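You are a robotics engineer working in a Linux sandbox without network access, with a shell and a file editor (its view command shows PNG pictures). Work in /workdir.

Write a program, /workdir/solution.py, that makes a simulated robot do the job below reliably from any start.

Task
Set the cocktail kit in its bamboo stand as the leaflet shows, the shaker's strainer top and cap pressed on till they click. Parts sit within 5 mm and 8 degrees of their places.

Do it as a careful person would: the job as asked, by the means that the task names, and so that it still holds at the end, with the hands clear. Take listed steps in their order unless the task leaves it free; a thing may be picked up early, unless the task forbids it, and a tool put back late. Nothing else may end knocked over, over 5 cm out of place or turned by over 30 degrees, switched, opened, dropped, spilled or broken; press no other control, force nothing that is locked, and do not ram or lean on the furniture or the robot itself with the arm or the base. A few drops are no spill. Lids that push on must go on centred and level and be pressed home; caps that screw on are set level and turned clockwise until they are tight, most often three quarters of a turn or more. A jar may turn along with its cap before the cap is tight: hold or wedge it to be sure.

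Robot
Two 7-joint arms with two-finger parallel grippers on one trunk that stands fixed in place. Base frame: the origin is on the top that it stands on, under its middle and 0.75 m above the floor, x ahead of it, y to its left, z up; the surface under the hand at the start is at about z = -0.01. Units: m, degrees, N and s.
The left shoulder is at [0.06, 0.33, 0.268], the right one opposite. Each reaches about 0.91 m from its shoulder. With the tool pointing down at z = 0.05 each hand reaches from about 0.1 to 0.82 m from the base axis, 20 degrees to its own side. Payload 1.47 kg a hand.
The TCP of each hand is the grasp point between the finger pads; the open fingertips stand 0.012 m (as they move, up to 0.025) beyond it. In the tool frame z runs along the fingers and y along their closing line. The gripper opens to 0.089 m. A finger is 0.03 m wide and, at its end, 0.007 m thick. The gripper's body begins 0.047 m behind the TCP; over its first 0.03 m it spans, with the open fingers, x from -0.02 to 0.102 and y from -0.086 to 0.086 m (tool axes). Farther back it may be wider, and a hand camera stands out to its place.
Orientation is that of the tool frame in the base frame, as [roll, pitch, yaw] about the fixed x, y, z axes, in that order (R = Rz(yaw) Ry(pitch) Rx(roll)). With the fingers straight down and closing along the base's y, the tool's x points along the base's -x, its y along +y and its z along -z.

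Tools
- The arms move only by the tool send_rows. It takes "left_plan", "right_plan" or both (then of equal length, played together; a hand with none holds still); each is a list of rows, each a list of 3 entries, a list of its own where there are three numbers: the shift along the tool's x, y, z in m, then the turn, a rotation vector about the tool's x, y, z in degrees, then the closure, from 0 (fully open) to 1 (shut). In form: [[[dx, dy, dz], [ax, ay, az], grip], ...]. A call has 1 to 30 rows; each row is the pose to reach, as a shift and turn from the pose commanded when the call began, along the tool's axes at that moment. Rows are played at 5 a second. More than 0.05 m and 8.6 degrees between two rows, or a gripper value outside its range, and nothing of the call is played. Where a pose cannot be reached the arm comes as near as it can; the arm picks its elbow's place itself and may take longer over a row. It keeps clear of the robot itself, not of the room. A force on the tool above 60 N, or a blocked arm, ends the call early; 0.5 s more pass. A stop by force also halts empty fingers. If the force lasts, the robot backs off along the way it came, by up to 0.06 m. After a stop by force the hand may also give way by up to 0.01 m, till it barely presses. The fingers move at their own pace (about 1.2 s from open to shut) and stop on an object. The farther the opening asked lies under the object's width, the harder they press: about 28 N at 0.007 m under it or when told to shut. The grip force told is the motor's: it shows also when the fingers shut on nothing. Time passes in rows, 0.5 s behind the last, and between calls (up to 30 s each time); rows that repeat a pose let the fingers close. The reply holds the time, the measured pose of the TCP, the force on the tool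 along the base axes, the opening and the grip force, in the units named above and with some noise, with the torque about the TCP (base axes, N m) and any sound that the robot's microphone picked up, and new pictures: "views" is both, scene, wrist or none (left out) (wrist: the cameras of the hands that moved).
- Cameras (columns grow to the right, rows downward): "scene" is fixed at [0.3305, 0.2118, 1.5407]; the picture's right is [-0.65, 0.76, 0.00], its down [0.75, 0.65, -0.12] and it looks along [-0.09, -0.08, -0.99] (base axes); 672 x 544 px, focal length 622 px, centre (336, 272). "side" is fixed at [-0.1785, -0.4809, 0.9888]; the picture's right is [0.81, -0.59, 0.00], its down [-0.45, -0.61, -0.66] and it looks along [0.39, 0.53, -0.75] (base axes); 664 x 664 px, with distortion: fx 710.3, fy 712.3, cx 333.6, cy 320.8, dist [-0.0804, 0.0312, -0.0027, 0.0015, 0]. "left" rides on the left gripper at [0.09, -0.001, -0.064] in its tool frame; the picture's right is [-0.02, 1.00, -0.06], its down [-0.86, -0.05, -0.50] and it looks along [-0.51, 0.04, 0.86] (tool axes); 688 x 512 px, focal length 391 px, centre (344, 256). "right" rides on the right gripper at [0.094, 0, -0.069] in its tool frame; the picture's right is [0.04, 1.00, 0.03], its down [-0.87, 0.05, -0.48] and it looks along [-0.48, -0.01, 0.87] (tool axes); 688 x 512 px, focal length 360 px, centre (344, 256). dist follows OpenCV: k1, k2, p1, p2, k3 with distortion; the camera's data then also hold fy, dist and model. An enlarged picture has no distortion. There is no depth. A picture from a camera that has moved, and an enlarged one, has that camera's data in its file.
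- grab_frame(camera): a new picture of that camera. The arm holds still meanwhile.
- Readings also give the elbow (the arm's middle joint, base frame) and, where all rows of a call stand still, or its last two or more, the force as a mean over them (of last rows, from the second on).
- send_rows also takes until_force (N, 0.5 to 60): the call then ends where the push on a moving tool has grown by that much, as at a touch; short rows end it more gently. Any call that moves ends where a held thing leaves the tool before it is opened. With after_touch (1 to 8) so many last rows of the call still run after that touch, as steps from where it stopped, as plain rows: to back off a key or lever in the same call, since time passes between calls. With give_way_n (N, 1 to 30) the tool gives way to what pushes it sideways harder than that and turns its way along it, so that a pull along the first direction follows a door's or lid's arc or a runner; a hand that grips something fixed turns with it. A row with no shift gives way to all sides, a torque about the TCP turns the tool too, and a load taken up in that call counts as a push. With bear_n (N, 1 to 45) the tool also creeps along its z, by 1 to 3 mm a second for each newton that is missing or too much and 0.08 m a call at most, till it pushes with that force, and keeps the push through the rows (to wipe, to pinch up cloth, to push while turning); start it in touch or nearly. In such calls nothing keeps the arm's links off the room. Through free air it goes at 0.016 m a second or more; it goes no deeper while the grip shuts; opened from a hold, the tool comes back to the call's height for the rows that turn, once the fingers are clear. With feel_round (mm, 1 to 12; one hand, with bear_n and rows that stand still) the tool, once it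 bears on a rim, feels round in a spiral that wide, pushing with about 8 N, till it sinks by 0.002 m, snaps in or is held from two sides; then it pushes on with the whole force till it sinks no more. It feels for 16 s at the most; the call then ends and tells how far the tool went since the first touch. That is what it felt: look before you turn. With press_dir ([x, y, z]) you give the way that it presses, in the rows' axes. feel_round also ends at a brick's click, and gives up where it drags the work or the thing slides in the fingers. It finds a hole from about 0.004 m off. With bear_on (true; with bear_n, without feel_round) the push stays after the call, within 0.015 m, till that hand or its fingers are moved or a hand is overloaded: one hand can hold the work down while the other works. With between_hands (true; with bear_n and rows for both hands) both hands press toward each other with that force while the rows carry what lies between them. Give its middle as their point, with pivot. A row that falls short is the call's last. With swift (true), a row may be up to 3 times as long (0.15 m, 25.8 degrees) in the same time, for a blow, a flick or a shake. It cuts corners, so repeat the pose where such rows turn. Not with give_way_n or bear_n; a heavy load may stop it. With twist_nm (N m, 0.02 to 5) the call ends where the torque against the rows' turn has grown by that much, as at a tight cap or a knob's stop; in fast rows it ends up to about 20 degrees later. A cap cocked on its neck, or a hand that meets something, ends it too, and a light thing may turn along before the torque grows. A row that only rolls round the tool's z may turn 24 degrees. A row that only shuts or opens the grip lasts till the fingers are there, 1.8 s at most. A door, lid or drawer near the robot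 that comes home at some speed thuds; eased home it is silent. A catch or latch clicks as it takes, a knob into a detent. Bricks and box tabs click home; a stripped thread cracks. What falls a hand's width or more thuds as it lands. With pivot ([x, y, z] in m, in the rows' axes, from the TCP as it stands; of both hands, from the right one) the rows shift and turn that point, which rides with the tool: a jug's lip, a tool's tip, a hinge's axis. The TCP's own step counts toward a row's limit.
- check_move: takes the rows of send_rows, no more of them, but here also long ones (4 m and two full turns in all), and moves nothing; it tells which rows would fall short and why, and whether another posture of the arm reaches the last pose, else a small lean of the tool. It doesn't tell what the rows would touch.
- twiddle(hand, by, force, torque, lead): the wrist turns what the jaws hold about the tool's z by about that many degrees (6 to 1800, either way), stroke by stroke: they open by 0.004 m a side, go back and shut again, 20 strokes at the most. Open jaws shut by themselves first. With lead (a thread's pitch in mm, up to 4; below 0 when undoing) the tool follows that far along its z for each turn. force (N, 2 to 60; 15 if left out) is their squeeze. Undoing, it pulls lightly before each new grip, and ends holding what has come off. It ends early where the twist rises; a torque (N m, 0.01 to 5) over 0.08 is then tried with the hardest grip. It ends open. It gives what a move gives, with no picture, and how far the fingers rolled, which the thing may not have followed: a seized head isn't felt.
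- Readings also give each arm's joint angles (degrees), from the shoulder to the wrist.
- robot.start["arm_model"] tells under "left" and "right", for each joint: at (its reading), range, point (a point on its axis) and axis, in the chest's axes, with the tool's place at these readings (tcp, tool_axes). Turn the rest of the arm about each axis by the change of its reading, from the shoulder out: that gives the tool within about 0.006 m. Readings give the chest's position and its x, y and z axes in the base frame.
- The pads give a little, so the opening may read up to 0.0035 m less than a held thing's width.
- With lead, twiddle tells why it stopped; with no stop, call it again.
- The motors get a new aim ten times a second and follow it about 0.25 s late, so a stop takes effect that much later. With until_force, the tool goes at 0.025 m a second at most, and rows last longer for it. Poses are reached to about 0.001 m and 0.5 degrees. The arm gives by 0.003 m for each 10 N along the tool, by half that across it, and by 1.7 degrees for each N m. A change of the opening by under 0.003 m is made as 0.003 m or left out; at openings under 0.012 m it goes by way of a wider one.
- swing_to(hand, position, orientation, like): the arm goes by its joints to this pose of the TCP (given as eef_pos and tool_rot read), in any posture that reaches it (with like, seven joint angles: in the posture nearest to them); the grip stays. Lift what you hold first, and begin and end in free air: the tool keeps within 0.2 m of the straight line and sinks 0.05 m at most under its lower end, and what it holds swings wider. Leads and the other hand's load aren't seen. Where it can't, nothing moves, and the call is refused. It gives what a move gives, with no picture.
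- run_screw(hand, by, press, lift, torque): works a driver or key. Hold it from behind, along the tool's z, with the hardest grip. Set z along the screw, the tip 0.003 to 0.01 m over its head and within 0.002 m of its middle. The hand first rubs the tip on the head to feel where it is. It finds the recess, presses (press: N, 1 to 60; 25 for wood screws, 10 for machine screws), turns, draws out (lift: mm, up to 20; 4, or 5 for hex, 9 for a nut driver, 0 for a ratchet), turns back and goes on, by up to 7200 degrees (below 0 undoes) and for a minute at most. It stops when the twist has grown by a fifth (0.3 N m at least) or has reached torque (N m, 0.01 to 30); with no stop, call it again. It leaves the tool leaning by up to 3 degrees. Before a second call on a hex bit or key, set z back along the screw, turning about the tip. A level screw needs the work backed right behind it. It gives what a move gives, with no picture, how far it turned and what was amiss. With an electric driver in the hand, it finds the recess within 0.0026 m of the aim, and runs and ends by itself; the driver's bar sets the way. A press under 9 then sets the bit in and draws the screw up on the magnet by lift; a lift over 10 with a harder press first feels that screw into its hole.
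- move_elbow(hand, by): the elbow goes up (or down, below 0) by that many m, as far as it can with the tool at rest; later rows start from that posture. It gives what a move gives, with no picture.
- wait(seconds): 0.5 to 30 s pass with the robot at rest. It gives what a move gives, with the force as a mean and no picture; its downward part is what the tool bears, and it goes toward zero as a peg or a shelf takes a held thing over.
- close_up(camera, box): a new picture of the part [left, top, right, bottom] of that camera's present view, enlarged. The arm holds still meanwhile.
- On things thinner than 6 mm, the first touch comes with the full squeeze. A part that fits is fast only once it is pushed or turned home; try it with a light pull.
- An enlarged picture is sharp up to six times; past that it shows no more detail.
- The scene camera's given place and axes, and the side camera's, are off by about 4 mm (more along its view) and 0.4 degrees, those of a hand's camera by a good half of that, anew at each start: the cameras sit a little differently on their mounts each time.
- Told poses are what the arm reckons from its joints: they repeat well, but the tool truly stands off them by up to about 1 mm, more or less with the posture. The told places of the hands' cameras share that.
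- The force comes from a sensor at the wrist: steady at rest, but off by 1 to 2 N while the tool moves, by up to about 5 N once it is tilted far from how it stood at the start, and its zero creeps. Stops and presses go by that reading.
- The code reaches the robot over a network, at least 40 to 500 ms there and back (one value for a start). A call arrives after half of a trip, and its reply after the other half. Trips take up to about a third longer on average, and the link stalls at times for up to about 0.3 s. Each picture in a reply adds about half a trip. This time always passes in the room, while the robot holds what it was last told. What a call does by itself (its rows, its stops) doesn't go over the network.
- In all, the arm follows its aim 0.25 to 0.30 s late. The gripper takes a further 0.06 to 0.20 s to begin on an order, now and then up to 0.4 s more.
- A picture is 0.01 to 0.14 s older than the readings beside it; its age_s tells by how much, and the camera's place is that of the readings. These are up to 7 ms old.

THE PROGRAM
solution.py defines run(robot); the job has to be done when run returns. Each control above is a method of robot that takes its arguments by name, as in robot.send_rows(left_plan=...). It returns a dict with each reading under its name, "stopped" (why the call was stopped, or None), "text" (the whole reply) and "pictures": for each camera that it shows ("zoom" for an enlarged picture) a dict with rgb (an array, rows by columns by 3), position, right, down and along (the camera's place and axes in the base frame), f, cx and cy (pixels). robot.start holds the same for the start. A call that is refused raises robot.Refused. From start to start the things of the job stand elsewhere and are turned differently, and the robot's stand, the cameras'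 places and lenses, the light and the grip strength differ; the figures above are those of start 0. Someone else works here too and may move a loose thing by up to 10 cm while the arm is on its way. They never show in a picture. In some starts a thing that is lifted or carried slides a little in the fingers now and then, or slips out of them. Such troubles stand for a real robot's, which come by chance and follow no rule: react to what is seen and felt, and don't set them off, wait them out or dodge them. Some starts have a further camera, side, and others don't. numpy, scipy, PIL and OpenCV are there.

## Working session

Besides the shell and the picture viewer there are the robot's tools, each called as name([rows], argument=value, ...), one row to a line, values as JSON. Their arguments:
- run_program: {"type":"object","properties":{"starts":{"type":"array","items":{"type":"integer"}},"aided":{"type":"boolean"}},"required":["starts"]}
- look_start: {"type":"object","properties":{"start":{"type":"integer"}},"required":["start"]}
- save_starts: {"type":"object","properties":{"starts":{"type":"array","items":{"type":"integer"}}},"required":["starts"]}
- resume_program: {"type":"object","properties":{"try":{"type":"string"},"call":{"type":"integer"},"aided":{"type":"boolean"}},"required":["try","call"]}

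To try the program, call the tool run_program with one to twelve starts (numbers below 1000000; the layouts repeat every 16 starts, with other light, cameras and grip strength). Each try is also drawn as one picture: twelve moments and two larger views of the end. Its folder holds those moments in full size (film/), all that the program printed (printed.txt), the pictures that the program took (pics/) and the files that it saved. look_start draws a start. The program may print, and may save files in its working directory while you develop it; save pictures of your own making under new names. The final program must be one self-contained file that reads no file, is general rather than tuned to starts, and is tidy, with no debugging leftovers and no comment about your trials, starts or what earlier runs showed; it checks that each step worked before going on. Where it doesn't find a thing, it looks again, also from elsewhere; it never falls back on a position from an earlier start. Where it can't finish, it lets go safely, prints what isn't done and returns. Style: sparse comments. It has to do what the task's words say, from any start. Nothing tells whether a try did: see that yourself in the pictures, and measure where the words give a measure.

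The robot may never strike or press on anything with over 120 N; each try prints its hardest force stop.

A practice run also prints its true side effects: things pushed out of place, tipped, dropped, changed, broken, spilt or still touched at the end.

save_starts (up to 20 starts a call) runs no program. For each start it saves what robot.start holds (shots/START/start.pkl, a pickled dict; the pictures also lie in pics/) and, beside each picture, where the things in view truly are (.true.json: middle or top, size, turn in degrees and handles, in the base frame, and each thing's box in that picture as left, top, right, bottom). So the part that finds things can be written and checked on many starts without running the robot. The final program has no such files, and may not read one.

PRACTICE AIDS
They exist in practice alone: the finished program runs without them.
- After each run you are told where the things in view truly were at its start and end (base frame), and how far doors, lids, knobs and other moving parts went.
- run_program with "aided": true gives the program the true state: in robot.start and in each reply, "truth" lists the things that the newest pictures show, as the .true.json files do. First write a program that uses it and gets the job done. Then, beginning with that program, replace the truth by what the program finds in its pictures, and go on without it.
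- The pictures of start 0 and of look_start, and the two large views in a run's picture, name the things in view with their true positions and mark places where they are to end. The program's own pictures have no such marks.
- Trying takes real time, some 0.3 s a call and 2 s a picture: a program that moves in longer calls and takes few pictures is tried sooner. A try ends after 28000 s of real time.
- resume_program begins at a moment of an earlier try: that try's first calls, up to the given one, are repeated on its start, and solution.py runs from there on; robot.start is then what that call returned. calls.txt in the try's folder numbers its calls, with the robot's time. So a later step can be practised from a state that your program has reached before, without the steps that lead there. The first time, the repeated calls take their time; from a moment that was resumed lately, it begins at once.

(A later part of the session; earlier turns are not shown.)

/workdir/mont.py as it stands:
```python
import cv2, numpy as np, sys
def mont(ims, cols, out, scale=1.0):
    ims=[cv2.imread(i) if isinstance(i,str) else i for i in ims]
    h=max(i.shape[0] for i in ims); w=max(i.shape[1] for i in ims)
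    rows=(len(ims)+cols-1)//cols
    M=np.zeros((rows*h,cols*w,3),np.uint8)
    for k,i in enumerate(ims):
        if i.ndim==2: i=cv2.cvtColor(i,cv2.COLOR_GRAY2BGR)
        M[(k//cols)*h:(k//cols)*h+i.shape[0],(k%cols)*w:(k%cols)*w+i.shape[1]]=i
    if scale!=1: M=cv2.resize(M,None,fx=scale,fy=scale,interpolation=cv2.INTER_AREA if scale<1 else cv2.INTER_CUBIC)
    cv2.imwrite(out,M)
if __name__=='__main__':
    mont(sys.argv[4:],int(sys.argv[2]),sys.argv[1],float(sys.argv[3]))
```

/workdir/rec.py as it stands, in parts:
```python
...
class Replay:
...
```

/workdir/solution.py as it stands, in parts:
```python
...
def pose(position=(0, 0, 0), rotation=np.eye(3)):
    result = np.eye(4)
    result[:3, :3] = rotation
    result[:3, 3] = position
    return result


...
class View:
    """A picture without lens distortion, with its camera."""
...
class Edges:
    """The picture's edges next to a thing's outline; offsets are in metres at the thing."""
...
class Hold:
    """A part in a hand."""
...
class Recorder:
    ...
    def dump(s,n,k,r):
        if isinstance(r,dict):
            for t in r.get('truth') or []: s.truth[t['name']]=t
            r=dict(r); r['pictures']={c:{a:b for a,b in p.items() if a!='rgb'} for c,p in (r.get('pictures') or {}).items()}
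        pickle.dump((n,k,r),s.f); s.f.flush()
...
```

run_program(starts=[122,123,124,125,126,127,128,129])

```text
start 122: the program ran to its end; ended at 598 s after 361 calls; force stops 0; side effects: none; picture: runs/021_start122/film.png
truly, at the start (base frame, m): bamboo stand middle [0.332, 0.056, 0.015], turned 13.0 degrees; shaker tin middle [0.274, 0.397, 0.043], turned -85.0 degrees; copper jigger middle [0.389, 0.354, 0.035], turned 102.0 degrees; muddler middle [0.262, -0.084, 0.014], turned -109.0 degrees; bar spoon middle [0.258, -0.138, 0.007], turned -109.0 degrees; cocktail strainer middle [0.235, -0.194, 0.011], turned -111.0 degrees; flat bottle opener middle [0.216, -0.285, 0.006], turned -120.0 degrees; strainer top middle [0.207, 0.249, 0.017], turned 165.0 degrees; shaker cap middle [0.163, 0.143, 0.003], turned 115.0 degrees; leaflet middle [0.531, 0.441, 0.128], turned -79.0 degrees; tool rest middle [0.24, -0.186, 0.002], turned -109.0 degrees
truly, at the end (base frame, m): bamboo stand middle [0.332, 0.057, 0.015], turned 13.0 degrees; shaker tin middle [0.24, 0.035, 0.061], turned -139.0 degrees; copper jigger middle [0.317, 0.026, 0.069], turned 6.0 degrees; muddler middle [0.303, 0.081, 0.091], turned -160.0 degrees; bar spoon middle [0.355, 0.089, 0.106], turned 13.0 degrees; cocktail strainer middle [0.418, 0.101, 0.08], turned 13.0 degrees; flat bottle opener middle [0.408, 0.048, 0.086], turned 13.0 degrees; strainer top middle [0.24, 0.035, 0.131], turned 180.0 degrees; shaker cap middle [0.24, 0.035, 0.155], turned 131.0 degrees
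The kit is set.

start 123: the program ran to its end; ended at 577 s after 358 calls; force stops 0; side effects: none; picture: runs/021_start123/film.png
truly, at the start (base frame, m): bamboo stand middle [0.336, 0.034, 0.02], turned 96.0 degrees; shaker tin middle [0.289, 0.289, 0.049], turned 99.0 degrees; copper jigger middle [0.093, 0.182, 0.041], turned -65.0 degrees; muddler middle [0.22, -0.193, 0.019], turned -86.0 degrees; bar spoon middle [0.237, -0.246, 0.012], turned -86.0 degrees; cocktail strainer middle [0.239, -0.328, 0.016], turned -96.0 degrees; flat bottle opener middle [0.255, -0.409, 0.011], turned -72.0 degrees; strainer top middle [0.12, 0.018, 0.022], turned -101.0 degrees; shaker cap middle [0.28, 0.367, 0.007], turned -123.0 degrees; leaflet middle [0.582, 0.274, 0.132], turned -87.0 degrees; tool rest middle [0.241, -0.3, 0.007], turned -86.0 degrees
truly, at the end (base frame, m): bamboo stand middle [0.336, 0.034, 0.02], turned 96.0 degrees; shaker tin middle [0.346, -0.065, 0.068], turned 105.0 degrees; copper jigger middle [0.365, 0.013, 0.076], turned -82.0 degrees; muddler middle [0.307, 0.008, 0.099], turned -76.0 degrees; bar spoon middle [0.302, 0.064, 0.115], turned 96.0 degrees; cocktail strainer middle [0.303, 0.13, 0.087], turned 96.0 degrees; flat bottle opener middle [0.358, 0.112, 0.094], turned 96.0 degrees; strainer top middle [0.346, -0.065, 0.141], turned -28.0 degrees; shaker cap middle [0.346, -0.065, 0.166], turned -50.0 degrees
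The kit is set.

start 124: the program ran to its end; ended at 572 s after 343 calls; force stops 0; side effects: none; picture: runs/021_start124/film.png
truly, at the start (base frame, m): bamboo stand middle [0.336, 0.29, 0.015], turned 99.0 degrees; shaker tin middle [0.3, 0.522, 0.043], turned -94.0 degrees; copper jigger middle [0.214, 0.233, 0.035], turned -67.0 degrees; muddler middle [0.267, -0.023, 0.015], turned -100.0 degrees; bar spoon middle [0.27, -0.074, 0.008], turned -100.0 degrees; cocktail strainer middle [0.261, -0.145, 0.012], turned -108.0 degrees; flat bottle opener middle [0.233, -0.214, 0.007], turned -93.0 degrees; strainer top middle [0.093, 0.155, 0.017], turned -8.0 degrees; shaker cap middle [0.147, 0.24, 0.004], turned 19.0 degrees; leaflet middle [0.574, 0.487, 0.123], turned -89.0 degrees; tool rest middle [0.262, -0.122, 0.003], turned -100.0 degrees
truly, at the end (base frame, m): bamboo stand middle [0.336, 0.29, 0.015], turned 99.0 degrees; shaker tin middle [0.351, 0.201, 0.06], turned 162.0 degrees; copper jigger middle [0.364, 0.274, 0.067], turned 54.0 degrees; muddler middle [0.311, 0.265, 0.088], turned -74.0 degrees; bar spoon middle [0.306, 0.316, 0.103], turned 100.0 degrees; cocktail strainer middle [0.301, 0.377, 0.078], turned 99.0 degrees; flat bottle opener middle [0.352, 0.362, 0.083], turned 98.0 degrees; strainer top middle [0.351, 0.201, 0.127], turned 69.0 degrees; shaker cap middle [0.351, 0.201, 0.15], turned -39.0 degrees
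The kit is set.

start 125: the program ran to its end; ended at 728 s after 356 calls; force stops 0; side effects: none; picture: runs/021_start125/film.png
truly, at the start (base frame, m): bamboo stand middle [0.245, -0.075, 0.02], turned -40.0 degrees; shaker tin middle [0.252, 0.289, 0.049], turned 69.0 degrees; copper jigger middle [0.375, 0.121, 0.04], turned 12.0 degrees; muddler middle [0.343, -0.284, 0.019], turned -90.0 degrees; bar spoon middle [0.359, -0.343, 0.012], turned -79.0 degrees; cocktail strainer middle [0.345, -0.418, 0.016], turned -74.0 degrees; flat bottle opener middle [0.348, -0.488, 0.011], turned -79.0 degrees; strainer top middle [0.4, 0.201, 0.022], turned 57.0 degrees; shaker cap middle [0.125, 0.21, 0.008], turned -12.0 degrees; leaflet middle [0.621, 0.112, 0.121], turned -88.0 degrees; tool rest middle [0.355, -0.389, 0.007], turned -90.0 degrees
truly, at the end (base frame, m): bamboo stand middle [0.245, -0.075, 0.02], turned -40.0 degrees; shaker tin middle [0.171, -0.014, 0.067], turned 141.0 degrees; copper jigger middle [0.211, -0.08, 0.075], turned -29.0 degrees; muddler middle [0.247, -0.037, 0.097], turned 125.0 degrees; bar spoon middle [0.288, -0.071, 0.113], turned -40.0 degrees; cocktail strainer middle [0.334, -0.118, 0.086], turned -40.0 degrees; flat bottle opener middle [0.283, -0.143, 0.092], turned -39.0 degrees; strainer top middle [0.171, -0.014, 0.138], turned 17.0 degrees; shaker cap middle [0.171, -0.014, 0.162], turned 39.0 degrees
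The kit is set.

start 126: the program ran to its end; ended at 624 s after 345 calls; force stops 0; side effects: none; picture: runs/021_start126/film.png
truly, at the start (base frame, m): bamboo stand middle [0.501, -0.043, 0.019], turned 30.0 degrees; shaker tin middle [0.819, -0.293, 0.05], turned 25.0 degrees; copper jigger middle [0.432, -0.313, 0.04], turned -56.0 degrees; muddler middle [0.38, 0.084, 0.018], turned 167.0 degrees; bar spoon middle [0.322, 0.084, 0.011], turned 167.0 degrees; cocktail strainer middle [0.244, 0.11, 0.015], turned 175.0 degrees; flat bottle opener middle [0.152, 0.121, 0.009], turned 175.0 degrees; strainer top middle [0.596, -0.237, 0.021], turned -140.0 degrees; shaker cap middle [0.535, -0.397, 0.006], turned 8.0 degrees; tool rest middle [0.268, 0.097, 0.005], turned 167.0 degrees; leaflet middle [0.426, -0.556, 0.116], turned 142.0 degrees
truly, at the end (base frame, m): bamboo stand middle [0.501, -0.043, 0.019], turned 30.0 degrees; shaker tin middle [0.411, -0.094, 0.069], turned 167.0 degrees; copper jigger middle [0.494, -0.079, 0.077], turned -25.0 degrees; muddler middle [0.464, -0.027, 0.101], turned -164.0 degrees; bar spoon middle [0.509, 0.001, 0.118], turned 30.0 degrees; cocktail strainer middle [0.577, 0.03, 0.089], turned 30.0 degrees; flat bottle opener middle [0.582, -0.028, 0.095], turned 30.0 degrees; strainer top middle [0.411, -0.094, 0.145], turned -133.0 degrees; shaker cap middle [0.411, -0.094, 0.171], turned 40.0 degrees
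The kit is set.

start 127: the program ran to its end; ended at 703 s after 428 calls; force stops 0; side effects: none; picture: runs/021_start127/film.png
truly, at the start (base frame, m): bamboo stand middle [0.233, 0.161, 0.015], turned 3.0 degrees; shaker tin middle [0.274, -0.141, 0.045], turned 32.0 degrees; copper jigger middle [0.437, 0.082, 0.036], turned -163.0 degrees; muddler middle [0.472, -0.075, 0.015], turned -111.0 degrees; bar spoon middle [0.465, -0.131, 0.008], turned -111.0 degrees; cocktail strainer middle [0.437, -0.201, 0.012], turned -111.0 degrees; flat bottle opener middle [0.415, -0.285, 0.006], turned -103.0 degrees; strainer top middle [0.441, 0.389, 0.017], turned 46.0 degrees; shaker cap middle [0.285, 0.322, 0.003], turned -138.0 degrees; tool rest middle [0.445, -0.182, 0.002], turned -111.0 degrees; leaflet middle [0.626, 0.281, 0.117], turned -96.0 degrees
truly, at the end (base frame, m): bamboo stand middle [0.233, 0.161, 0.015], turned 3.0 degrees; shaker tin middle [0.134, 0.157, 0.064], turned -55.0 degrees; copper jigger middle [0.21, 0.133, 0.072], turned -139.0 degrees; muddler middle [0.208, 0.192, 0.095], turned 78.0 degrees; bar spoon middle [0.263, 0.195, 0.112], turned 3.0 degrees; cocktail strainer middle [0.331, 0.19, 0.084], turned 3.0 degrees; flat bottle opener middle [0.31, 0.138, 0.09], turned 3.0 degrees; strainer top middle [0.134, 0.157, 0.138], turned -19.0 degrees; shaker cap middle [0.134, 0.157, 0.163], turned -3.0 degrees
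The shaker cap: it did not go in.
The kit is set.

start 128: the program ran to its end; ended at 766 s after 393 calls; force stops 0; side effects: none; picture: runs/021_start128/film.png
truly, at the start (base frame, m): bamboo stand middle [0.273, 0.075, 0.014], turned -85.0 degrees; shaker tin middle [0.45, -0.045, 0.042], turned 96.0 degrees; copper jigger middle [0.144, 0.208, 0.033], turned 58.0 degrees; muddler middle [0.297, -0.181, 0.013], turned -81.0 degrees; bar spoon middle [0.314, -0.229, 0.006], turned -81.0 degrees; cocktail strainer middle [0.316, -0.298, 0.01], turned -86.0 degrees; flat bottle opener middle [0.347, -0.391, 0.005], turned -63.0 degrees; strainer top middle [0.263, 0.396, 0.016], turned 72.0 degrees; shaker cap middle [0.418, 0.231, 0.002], turned 168.0 degrees; tool rest middle [0.324, -0.28, 0.001], turned -81.0 degrees; leaflet middle [0.555, 0.395, 0.127], turned -83.0 degrees
truly, at the end (base frame, m): bamboo stand middle [0.273, 0.075, 0.014], turned -85.0 degrees; shaker tin middle [0.265, 0.168, 0.059], turned 147.0 degrees; copper jigger middle [0.246, 0.094, 0.067], turned -7.0 degrees; muddler middle [0.3, 0.099, 0.088], turned 80.0 degrees; bar spoon middle [0.302, 0.048, 0.104], turned -85.0 degrees; cocktail strainer middle [0.304, -0.016, 0.078], turned -85.0 degrees; flat bottle opener middle [0.253, 0.001, 0.083], turned -85.0 degrees; strainer top middle [0.265, 0.168, 0.129], turned 33.0 degrees; shaker cap middle [0.265, 0.168, 0.152], turned -144.0 degrees
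The bottle opener: it slipped out of the fingers.
The kit is set.

start 129: the program ran to its end; ended at 938 s after 525 calls; force stops 0; side effects: none; picture: runs/021_start129/film.png
truly, at the start (base frame, m): bamboo stand middle [0.453, 0.006, 0.017], turned 160.0 degrees; shaker tin middle [0.29, 0.135, 0.046], turned 104.0 degrees; copper jigger middle [0.29, 0.41, 0.038], turned 129.0 degrees; muddler middle [0.307, -0.161, 0.017], turned -96.0 degrees; bar spoon middle [0.314, -0.217, 0.01], turned -96.0 degrees; cocktail strainer middle [0.304, -0.289, 0.014], turned -96.0 degrees; flat bottle opener middle [0.293, -0.376, 0.009], turned -87.0 degrees; strainer top middle [0.136, 0.062, 0.02], turned 36.0 degrees; shaker cap middle [0.298, 0.231, 0.005], turned 42.0 degrees; tool rest middle [0.307, -0.269, 0.005], turned -96.0 degrees; leaflet middle [0.568, 0.448, 0.127], turned -96.0 degrees
truly, at the end (base frame, m): bamboo stand middle [0.453, 0.006, 0.017], turned 160.0 degrees; shaker tin middle [0.545, -0.028, 0.065], turned 61.0 degrees; copper jigger middle [0.483, 0.023, 0.072], turned -140.0 degrees; muddler middle [0.463, -0.03, 0.095], turned -4.0 degrees; bar spoon middle [0.414, -0.013, 0.11], turned 160.0 degrees; cocktail strainer middle [0.355, 0.016, 0.084], turned 160.0 degrees; flat bottle opener middle [0.394, 0.058, 0.09], turned -20.0 degrees; strainer top middle [0.545, -0.028, 0.136], turned -1.0 degrees; shaker cap middle [0.545, -0.028, 0.16], turned 0.0 degrees
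The bar spoon: found no way to its place.
The bottle opener: it did not go in.
The kit is set.
```

```bash
cd /workdir; awk '/take shaker cap/{p=1} /take jigger/{p=0} p' runs/021_start127/notes.txt | cut -c1-150 | head -60; echo; awk '/take bar spoon/{p=1} /take cocktail/{p=0} /take bottle/{p=1} /inspect/{p=0} p' runs/021_start129/notes.txt | grep -v anchor | cut -c1-150
```

```text
[118 202] take shaker cap right h19 w40.4 a15+ pad(0,14) None
[122 208]   before grasp right 0.7078 1 [0.18 0.97 0.64]
[124 210]   before grasp right 0.7677 1 [-0.45 -0.29  0.14]
[126 214]   width 0.0408 0.04045
[133 227]   anchor left 0 0 [0. 0. 0. 0. 0. 0.]
[134 227]   anchor right 0 0.1289 [-0.87  0.23 -0.17  0.03  0.29 -0.17]
[135 227]   anchor scene 0 0 [0. 0. 0. 0. 0. 0.]
[136 227]   anchor side 0.9201 0.6797 [ 0.01  0.4   0.22  0.11 -0.13 -0.06]
[136 227]   base [0.83] [ 0.4   0.56 -1.15 -0.1   0.41]
[136 227]   in hand [] [-0.  0. -0.] 0
[140 232]   anchor left 0 0 [0. 0. 0. 0. 0. 0.]
[141 232]   anchor right 0 0.1289 [-0.8   0.27 -0.18  0.04  0.27 -0.16]
[142 232]   anchor scene 0 0 [0. 0. 0. 0. 0. 0.]
[143 232]   anchor side 0.9147 0.6758 [ 0.05  0.37  0.18  0.13 -0.11 -0.07]
[143 232]   base [0.85] [ 0.04 -0.   -0.03 -0.06  0.08]
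[143 232]   in hand [] [ 0.  0. -0.] 0
[146 236]   anchor left 0 0 [0. 0. 0. 0. 0. 0.]
[147 236]   anchor right 0 0.1289 [-0.82  0.28 -0.19  0.05  0.28 -0.16]
[148 236]   anchor scene 0 0 [0. 0. 0. 0. 0. 0.]
[149 236]   anchor side 0.9154 0.6758 [ 0.06  0.37  0.19  0.14 -0.11 -0.07]
[149 236]   base [0.85] [ 0.01 -0.   -0.   -0.05  0.04]
[149 236]   in hand [] [ 0.  0. -0.] 0
[152 239]   anchor left 0 0 [0. 0. 0. 0. 0. 0.]
[153 239]   anchor right 0 0.1289 [-0.8   0.26 -0.2   0.04  0.26 -0.15]
[154 239]   anchor scene 0 0 [0. 0. 0. 0. 0. 0.]
[155 239]   anchor side 0.9147 0.6758 [ 0.05  0.37  0.18  0.14 -0.12 -0.07]
[155 239]   base [0.85] [ 0.01 -0.    0.   -0.03  0.02]
[155 239]   in hand [] [ 0.  0. -0.] 0
[156 241] TROUBLE shaker cap it did not go in
[161 253]     ! send_rows stopped in row 13 (right hand): the force on the tool changed by as much as was asked; the commanded pose now  
[183 284] found ['shaker cap 0.80/0.70+0.04 [ 499. -446.    2.] [0. 1.]', 'shaker cap 0.80/0.68+0.00 [ 499. -446.    2.] [-0.  1.]']
[183 284] direct 1.735
[183 284] take shaker cap right h19 w40.4 a0+ pad(0,16) None
[186 295]   before grasp right 0.7505 1 [ 0.63 -1.82  0.23]
[188 296]   before grasp right 0.8337 1 [0.22 0.05 0.61]
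[190 301]   width 0.0404 0.04045
[195 313]   anchor left 0.9679 0.125 [ 0.24  0.67 -0.54  0.24 -0.02 -0.05]
[196 313]   anchor right 0.9036 0.1523 [-0.51  0.08  0.05  0.11  0.14 -0.34]
[196 313]   base [0.67 0.79] [-0.19 -0.07  0.12  0.56 -0.75]
[196 313]   in hand [0.65 0.7 ] [ 0.1  -0.41 -0.52] 1.38
[196 313]   at [ 2.67  0.8  78.75] 0.8912
[198 326]   anchor left 0.9578 0.125 [ 0.28  0.7  -0.58  0.23 -0.02 -0.02]
[199 326]   anchor right 0.8398 0.168 [-0.45  0.03  0.01  0.22  0.18 -0.34]
[199 326]   base [0.66 0.79] [-0.01  0.03 -0.05 -0.11 -0.15]
[199 326]   in hand [0.79] [ 1.13 -0.04 -0.01] 0.2256
[199 326]   at [0.55 0.77 8.71] 0.3911
[201 332]     ! send_rows stopped in row 6 (right hand): the force on the tool changed by as much as was asked; the commanded pose now l 
[201 332]   sunk [  0.5    0.65 -12.37] [ 0.  -0.1  0.1]
[202 332]   anchor left 0.9657 0.125 [ 0.29  0.67 -0.55  0.21 -0.    0.02]
[203 332]   anchor right 0.8232 0.1445 [-0.42  0.09  0.19  0.14  0.12 -0.39]
[203 332]   in hand [0.76] [-0.46 -0.23  0.02] 0.4181
[203 332]   at [  0.42   0.32 -12.97] 0.6687
[207 338]   anchor left 0.953 0.125 [ 0.29  0.69 -0.59  0.26 -0.01 -0.  ]
[208 338]   anchor right 0.8037 0.1719 [-0.5   0.15 -0.01  0.3   0.26 -0.37]
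[208 338]   check [0.8  0.59] [  0.15  -0.32 -12.65] 1.908 
[215 349]     ! send_rows  heard: snap
[215 349]   pressed [-0.96  0.52 -1.02] [-4.3 -2.7 14. ]
[216 350]     ! send_rows stopped in row 3 (right hand): the held thing left the tool; the commanded pose is now the measured one 
[217 352] direct 0.2333

[220 380] take bar spoon right h112 w5.3 a30+ pad(-8,8) None
[226 396]   before grasp right 0.6764 0.8344 [ 1.38  0.68 -0.38]
[228 398]   before grasp right 0.7193 0.6939 [ 0.65  0.34 -0.05]
[230 403]   width 0.0056 0.005287
[240 422]   in hand [0.59 0.83] [ 0.15 -0.38  0.45] 0.2554
[240 422]   at [ 1.1  -0.88 80.65] 0.5156
[243 426]   in hand [0.65 0.82] [ 0.07  0.03 -9.07] 0.2563
[243 426]   at [ 0.06 -0.87 -0.94] 0.4005
[245 436]   sunk [  0.23   0.18 -45.56] [0.2 0.4 0.6]
[247 436]   in hand [0.63 0.68] [ 0.61 -0.05 45.23] 0.447
[247 436]   at [ 0.34 -0.74 -1.09] 0.2829
[248 439] TROUBLE bar spoon found no way to its place
[250 440] refused
[276 483] found ['bar spoon 0.74/0.69+0.00 [ 644. -233.   -3.] [-1.  0.]', 'bar spoon 0.78/0.66+0.00 [ 644. -232.   -2.] [-0.9  0. ]']
[276 483] direct inf
[276 483] handover 6.207
[276 483] take bar spoon right h96 w5.3 a90+ pad(0,0) h147 w5.3 a45- pad(0,17)
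[280 511]   before grasp right 0.6365 1 [ 0.71  0.78 -0.14]
[282 513]   before grasp right 0.656 1 [-0.33  0.52 -0.34]
[284 519]     ! send_rows stopped in row 9 (right hand): the force on the tool changed by as much as was asked; the commanded pose now l 
[286 522]   width 0.0056 0.005287
[294 533]   in hand [0.48 0.7 ] [ -0.65  -0.44 -11.51] 3.043
[297 542]   width 0.0056 0.005287
[306 557]   in hand [0.46 0.63] [ 1.36 -2.23  6.02] 1.966
[306 557]   at [-3.81 -1.52 85.92] 1.767
[309 562]   in hand [0.43 0.55] [0.17 0.56 7.47] 0.2714
[309 562]   at [-0.13  0.88 15.05] 0.2358
[312 566]   in hand [0.42 0.61] [0.33 0.1  0.06] 0.7454
[312 566]   at [0.5  1.9  7.92] 0.9571
[314 577]     ! send_rows stopped in row 17 (left hand): the force on the tool changed by as much as was asked; the commanded pose now l 
[314 577]   sunk [ -0.63  -0.39 -38.57] [-0.5 -0.1 -0.6]
[316 577]   in hand [0.38 0.64] [-0.2   0.48 -0.22] 0.1485
[316 577]   at [ -0.47   0.2  -39.44] 0.2106
[321 585]   check [0.61 0.8 ] [  0.3    0.54 -38.74] 1.569 
[329 604]   width 0.0056 0.005592
[335 610]   faces 0.7002 0.5888 0.5378 
[335 610] direct 2.884
[362 651] take bottle opener right h102 w38.6 a30+ pad(-7,9) None
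[367 663]   before grasp right 0.8896 1 [ 1.17 -0.18 -1.02]
[369 665]   before grasp right 0.9171 0.9145 [-0.31 -0.3  -0.33]
[371 670]   width 0.0385 0.03864
[381 690]   in hand [0.86 0.86] [ 0.49  1.58 -1.19] 2.506
[381 690]   at [ 0.35  1.35 78.42] 2.679
[384 693]   in hand [0.87 0.81] [-0.    0.59 -0.44] 2.581
[384 693]   at [-0.12  1.27  7.43] 2.355
[387 696]   in hand [0.84 0.71] [-0.24  0.76 -0.83] 2.058
[387 696]   at [-0.3   0.63  7.6 ] 2.212
[390 699]   in hand [0.84 0.55] [ 0.19  0.92 -0.02] 2.296
[390 699]   at [0.81 0.78 7.99] 2.207
[393 702]   in hand [0.88 0.48] [ 0.21  0.51 -0.69] 1.994
[393 702]   at [0.04 0.57 7.29] 2.201
[396 704]   in hand [0.86 0.4 ] [ 0.06  0.73 -0.41] 2.251
[396 704]   at [0.53 0.69 7.48] 2.253
[399 707]   in hand [0.85 0.4 ] [ 0.35  0.3  -0.47] 1.962
[399 707]   at [0.63 0.82 7.72] 2.264
[402 710]   in hand [0.85 0.39] [-0.03  0.75 -0.66] 2.398
[402 710]   at [0.05 1.02 7.36] 2.361
[405 713]   in hand [0.82 0.34] [ 0.22  0.78 -0.91] 2.127
[405 713]   at [-0.09  0.9   7.74] 2.288
[408 715]   in hand [0.82 0.34] [ 0.02  0.58 -0.14] 2.222
[408 715]   at [0.28 0.94 8.31] 2.51
[411 718]   in hand [0.82 0.33] [-0.28  0.79 -0.59] 2.585
[411 718]   at [0.33 1.03 7.26] 2.54
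[414 721]   in hand [0.75 0.28] [ 0.08  0.83 -0.19] 2.258
[414 721]   at [0.31 1.55 8.07] 2.393
[420 730]   in hand [0.77 0.28] [ 0.38  0.92 -0.61] 2.657
[420 730]   at [ 0.67  1.01 79.52] 2.547
[423 736]   in hand [0.79 0.24] [-0.59  0.45 -4.67] 2.667
[423 736]   at [-0.66  1.15  2.85] 2.561
[426 740]   in hand [0.74 0.24] [ 0.37  0.82 -6.08] 2.802
[426 740]   at [0.89 1.44 2.23] 2.807
[429 745]   in hand [0.63 0.25] [-0.45  3.38  6.88] 2.481
[429 745]   at [-0.17  3.78 15.1 ] 2.786
[432 750]   in hand [0.58 0.24] [-0.09  0.74  0.16] 2.304
[437 763]   in hand [0.54 0.24] [-0.16  0.81 -0.17] 2.069
[441 775]   in hand [0.54 0.24] [-0.16  0.78 -0.17] 2.073
[442 784] TROUBLE bottle opener it did not go in
[468 827] found ['bottle opener 0.89/0.83+0.00 [ 603. -404.   -5.] [-1.  0.]', 'bottle opener 0.89/0.80+0.00 [ 603. -404.   -5.] [-1.  0.]']
[468 827] direct inf
[468 827] handover 4.739
[468 827] take bottle opener right h102 w38.6 a90+ pad(0,0) h153 w2.5 a0+ pad(0,18)
[472 850]   before grasp right 0.9423 0.94 [ 0.54  0.95 -0.15]
[474 852]   before grasp right 0.9236 0.9267 [-0.45  0.14 -0.18]
[476 859]     ! send_rows stopped in row 9 (right hand): the force on the tool changed by as much as was asked; the commanded pose now l 
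[478 862]   width 0.0385 0.03864
[485 872]   in hand [0.93 0.86] [0.49 1.12 0.66] 0.3878
[488 879]   width 0.003 0.002542
[496 892]   in hand [0.91 0.94] [-0.12 -0.07 -0.91] 0.438
[496 892]   at [ 0.93 -0.15 79.77] 0.5836
[499 895]   in hand [0.91 0.88] [-0.75 -0.01  0.12] 0.2254
[499 895]   at [ 0.94 -0.25  8.59] 0.3026
[501 904]     ! send_rows stopped in row 16 (left hand): the force on the tool changed by as much as was asked; the commanded pose now l 
[501 904]   sunk [  0.34   0.38 -37.77] [-1.1  0.3 -0.9]
[503 904]   in hand [0.9  0.95] [-0.11  0.04 -0.32] 0.3158
[503 904]   at [  0.2   -0.27 -38.73] 0.05825
[508 912]   check [0.83 0.97] [  0.42  -0.48 -37.78] 0.06238 
```

```bash
cd /workdir
cat rec.py exp/hook.py; ls runs/021_start129 | grep -E "^k(24|38|39|40)"; ls cases; df -h /workdir | tail -1; python3 mont.py v/a.png 1 0.8 runs/021_start129/k381* runs/021_start129/k396* runs/021_start129/k243* runs/021_start129/k247*
```

```text
import pickle,glob,cv2,numpy as np
def calls(run):
    out=[]; f=open(f'/workdir/runs/{run}/rec.pkl','rb')
    while True:
        try: out.append(pickle.load(f))
        except Exception: break
    files=sorted(glob.glob(f'/workdir/runs/{run}/pics/*.png'),key=lambda p:int(p.split('/')[-1].split('_')[0]))
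    later=iter([p for p in files if '/000_' not in p])
    for n,k,r in out:
        if isinstance(r,dict):
            for c,p in r['pictures'].items(): p['file']=f'/workdir/runs/{run}/pics/000_{c}.png' if n=='start' else next(later,None)
    return out
def fill(r):
    r=dict(r); r['pictures']={c:dict(p,rgb=cv2.imread(p['file'])[:,:,::-1].copy()) for c,p in r['pictures'].items()}
    return r
class End(BaseException): pass
class Replay:
    class Refused(Exception): pass
    def __init__(s,run,upto=10**9):
        s.c=calls(run); s.i=0; s.start=fill(s.c[0][2]); s.upto=min(upto,len(s.c)-1)
    def __getattr__(s,n):
        def f(**k):
            s.i+=1
            if s.i>s.upto: raise End('end')
            m,_,r=s.c[s.i]
            if m!=n and not {m,n}<={'close_up','grab_frame'}: raise End(f'diverged at {s.i}: {n} vs {m}')
            if isinstance(r,str): raise s.Refused(r)
            return fill(r)
        return f
"""replays runs with their own code; pickles strainer confirm views and spoon check views"""
import sys,pickle,os,cv2
from rec import *
def pack(w): return {k:(cv2.imencode('.png',v)[1] if k=='rgb' else v) for k,v in w.__dict__.items() if k not in('cache','free','edgels')}
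for run in sys.argv[1:]:
    G={'__name__':'sol'}; d='/tmp/rp%d'%os.getpid(); os.makedirs(d,exist_ok=True); os.chdir(d)
    exec(compile(open(f'/workdir/runs/{run}/solution.py').read(),'sol','exec'),G)
    out=[]; R=Replay(run); J=[]
    old=G['Job'].__init__
    def init(s,r): old(s,r); J.append(s)
    G['Job'].__init__=init
    def keep(tag,views,*th):
        if tag!='again' and th[0].shape.name in('bar spoon','cocktail strainer'):
            out.append(dict(i=R.i,tag=tag,who=sys._getframe(1).f_code.co_name,views=[pack(v) for v in views if v],thing=(th[0].shape.name,th[0].pose,th[0].scale),things={s.name:(t.pose.copy(),t.scale) for s,t in J[0].things.items()}))
    G['keep']=keep
    try: G['run'](R)
    except End as e: print(run,e)
    pickle.dump(out,open(f'/workdir/cases/close_{run}.pkl','wb')); print(run,len(out),flush=True)
k240_033_spoon.jpg
k243_034_spoon.jpg
k247_035_spoon.jpg
k381_053_opener.jpg
k384_054_opener.jpg
k387_055_opener.jpg
k390_056_opener.jpg
k393_057_opener.jpg
k396_058_opener.jpg
k399_059_opener.jpg
k402_060_opener.jpg
k405_061_opener.jpg
k408_062_opener.jpg
015_start104_106.pkl
015_start107_271.pkl
close_015_start104.pkl
close_015_start105.pkl
close_015_start106.pkl
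close_015_start107.pkl
close_015_start108.pkl
close_015_start109.pkl
close_016_start110.pkl
close_016_start111.pkl
close_016_start112.pkl
close_016_start113.pkl
close_016_start114.pkl
close_016_start115.pkl
/dev/vda        252G  6.5G   75G   8% /
```

View /workdir/v/a.png

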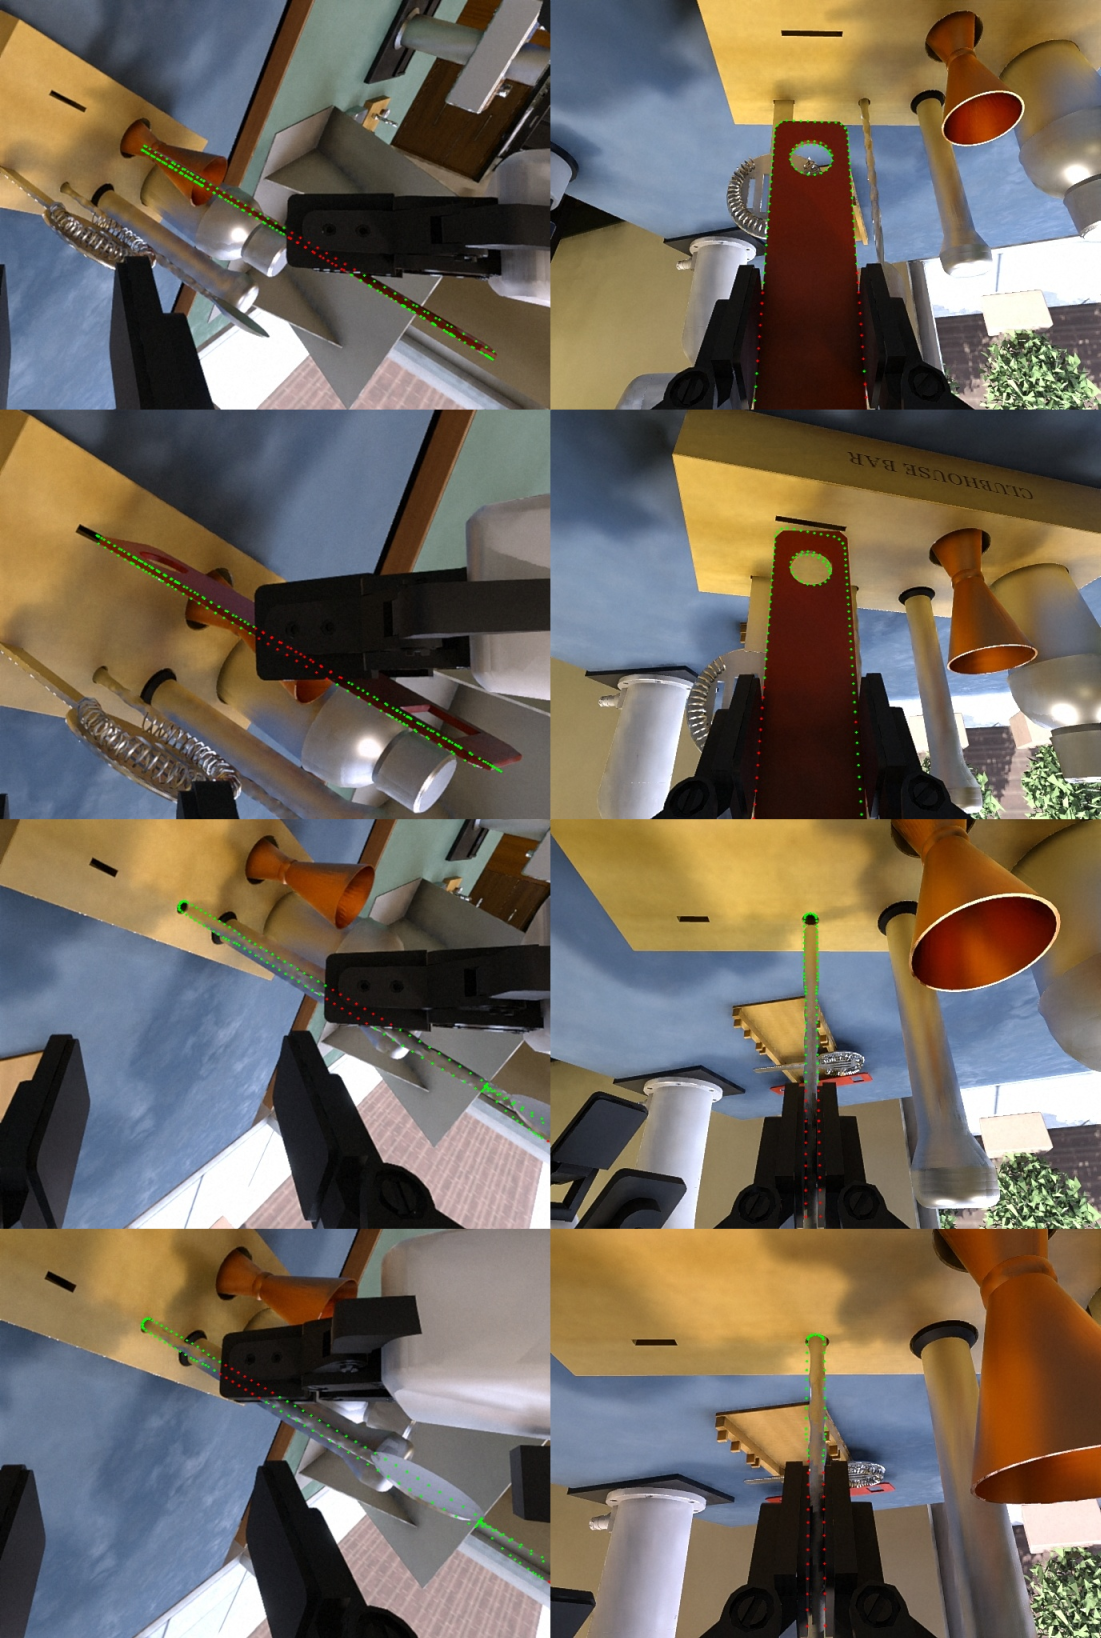

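```bash
cd /workdir
cat > exp/hook2.py <<'E'
"""replays runs with their own code; pickles every Hold.refit call"""
import sys,pickle,os,cv2
from rec import *
def pack(w): return {k:(cv2.imencode('.png',v)[1] if k=='rgb' else v.copy() if hasattr(v,'copy') else v) for k,v in w.__dict__.items() if k not in('cache','gradients','free','edgels','heeded')}
for run in sys.argv[1:]:
    G={'__name__':'sol'}; d='/tmp/rp%d'%os.getpid(); os.makedirs(d,exist_ok=True); os.chdir(d)
    exec(compile(open(f'/workdir/runs/{run}/solution.py').read(),'sol','exec'),G)
    out=[]; R=Replay(run); J=[]
    old=G['Job'].__init__
    def init(s,r): old(s,r); J.append(s)
    G['Job'].__init__=init; G['keep']=lambda *a:None
    rf=G['Hold'].refit
    def refit(s,views,room,pushed=0.0):
        e=dict(i=R.i,part=s.part.name,scale=s.scale,arm=s.arm.pose.copy(),hand=s.arm.hand,grasp=dict(s.grasp.__dict__),pads=s.pads,pushed=pushed,room=room is not None,kept=len(s.kept),views=[pack(v) for v in views if v],things={k.name:(t.pose.copy(),t.scale) for k,t in J[0].things.items()})
        e['ok']=rf(s,views,room,pushed); e['after']=s.grasp.pose; out.append(e); return e['ok']
    G['Hold'].refit=refit
    try: G['run'](R)
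    except End as e: print(run,e)
    pickle.dump(out,open(f'/workdir/cases/refit_{run}.pkl','wb')); print(run,len(out),flush=True)
E
grep -n "def mkview" -A4 dev.py; cat py; (./py exp/hook2.py 021_start12{9,7,5,3} 020_start1{16,17,18} > /tmp/h1.txt 2>&1 &); ./py exp/hook2.py 021_start12{8,6,4,2} 020_start1{19,20,21}
```

```text
7:def mkview(d):
8-    v=View.__new__(View); v.__dict__.update(d); return v
9-def load(run):
10-    truth,log=pickle.load(open(f'/workdir/runs/{run}/log.pkl','rb'))
11-    return truth,[(t,mkview(d)) for t,d in log]
#!/bin/bash
cd /workdir; OPENBLAS_NUM_THREADS=1 PYTHONPATH=/workdir:$PYTHONPATH exec python3 "$@"
The bottle opener: it slipped out of the fingers.
The kit is set.
021_start128 25
The kit is set.
021_start126 24
The kit is set.
021_start124 24
The kit is set.
021_start122 27
The bar spoon: it slipped out of the fingers.
The bottle opener: it did not go in.
The bottle opener: it slipped out of the fingers.
The kit is set.
020_start119 33
The kit is set.
020_start120 26
The kit is set.
020_start121 24
```

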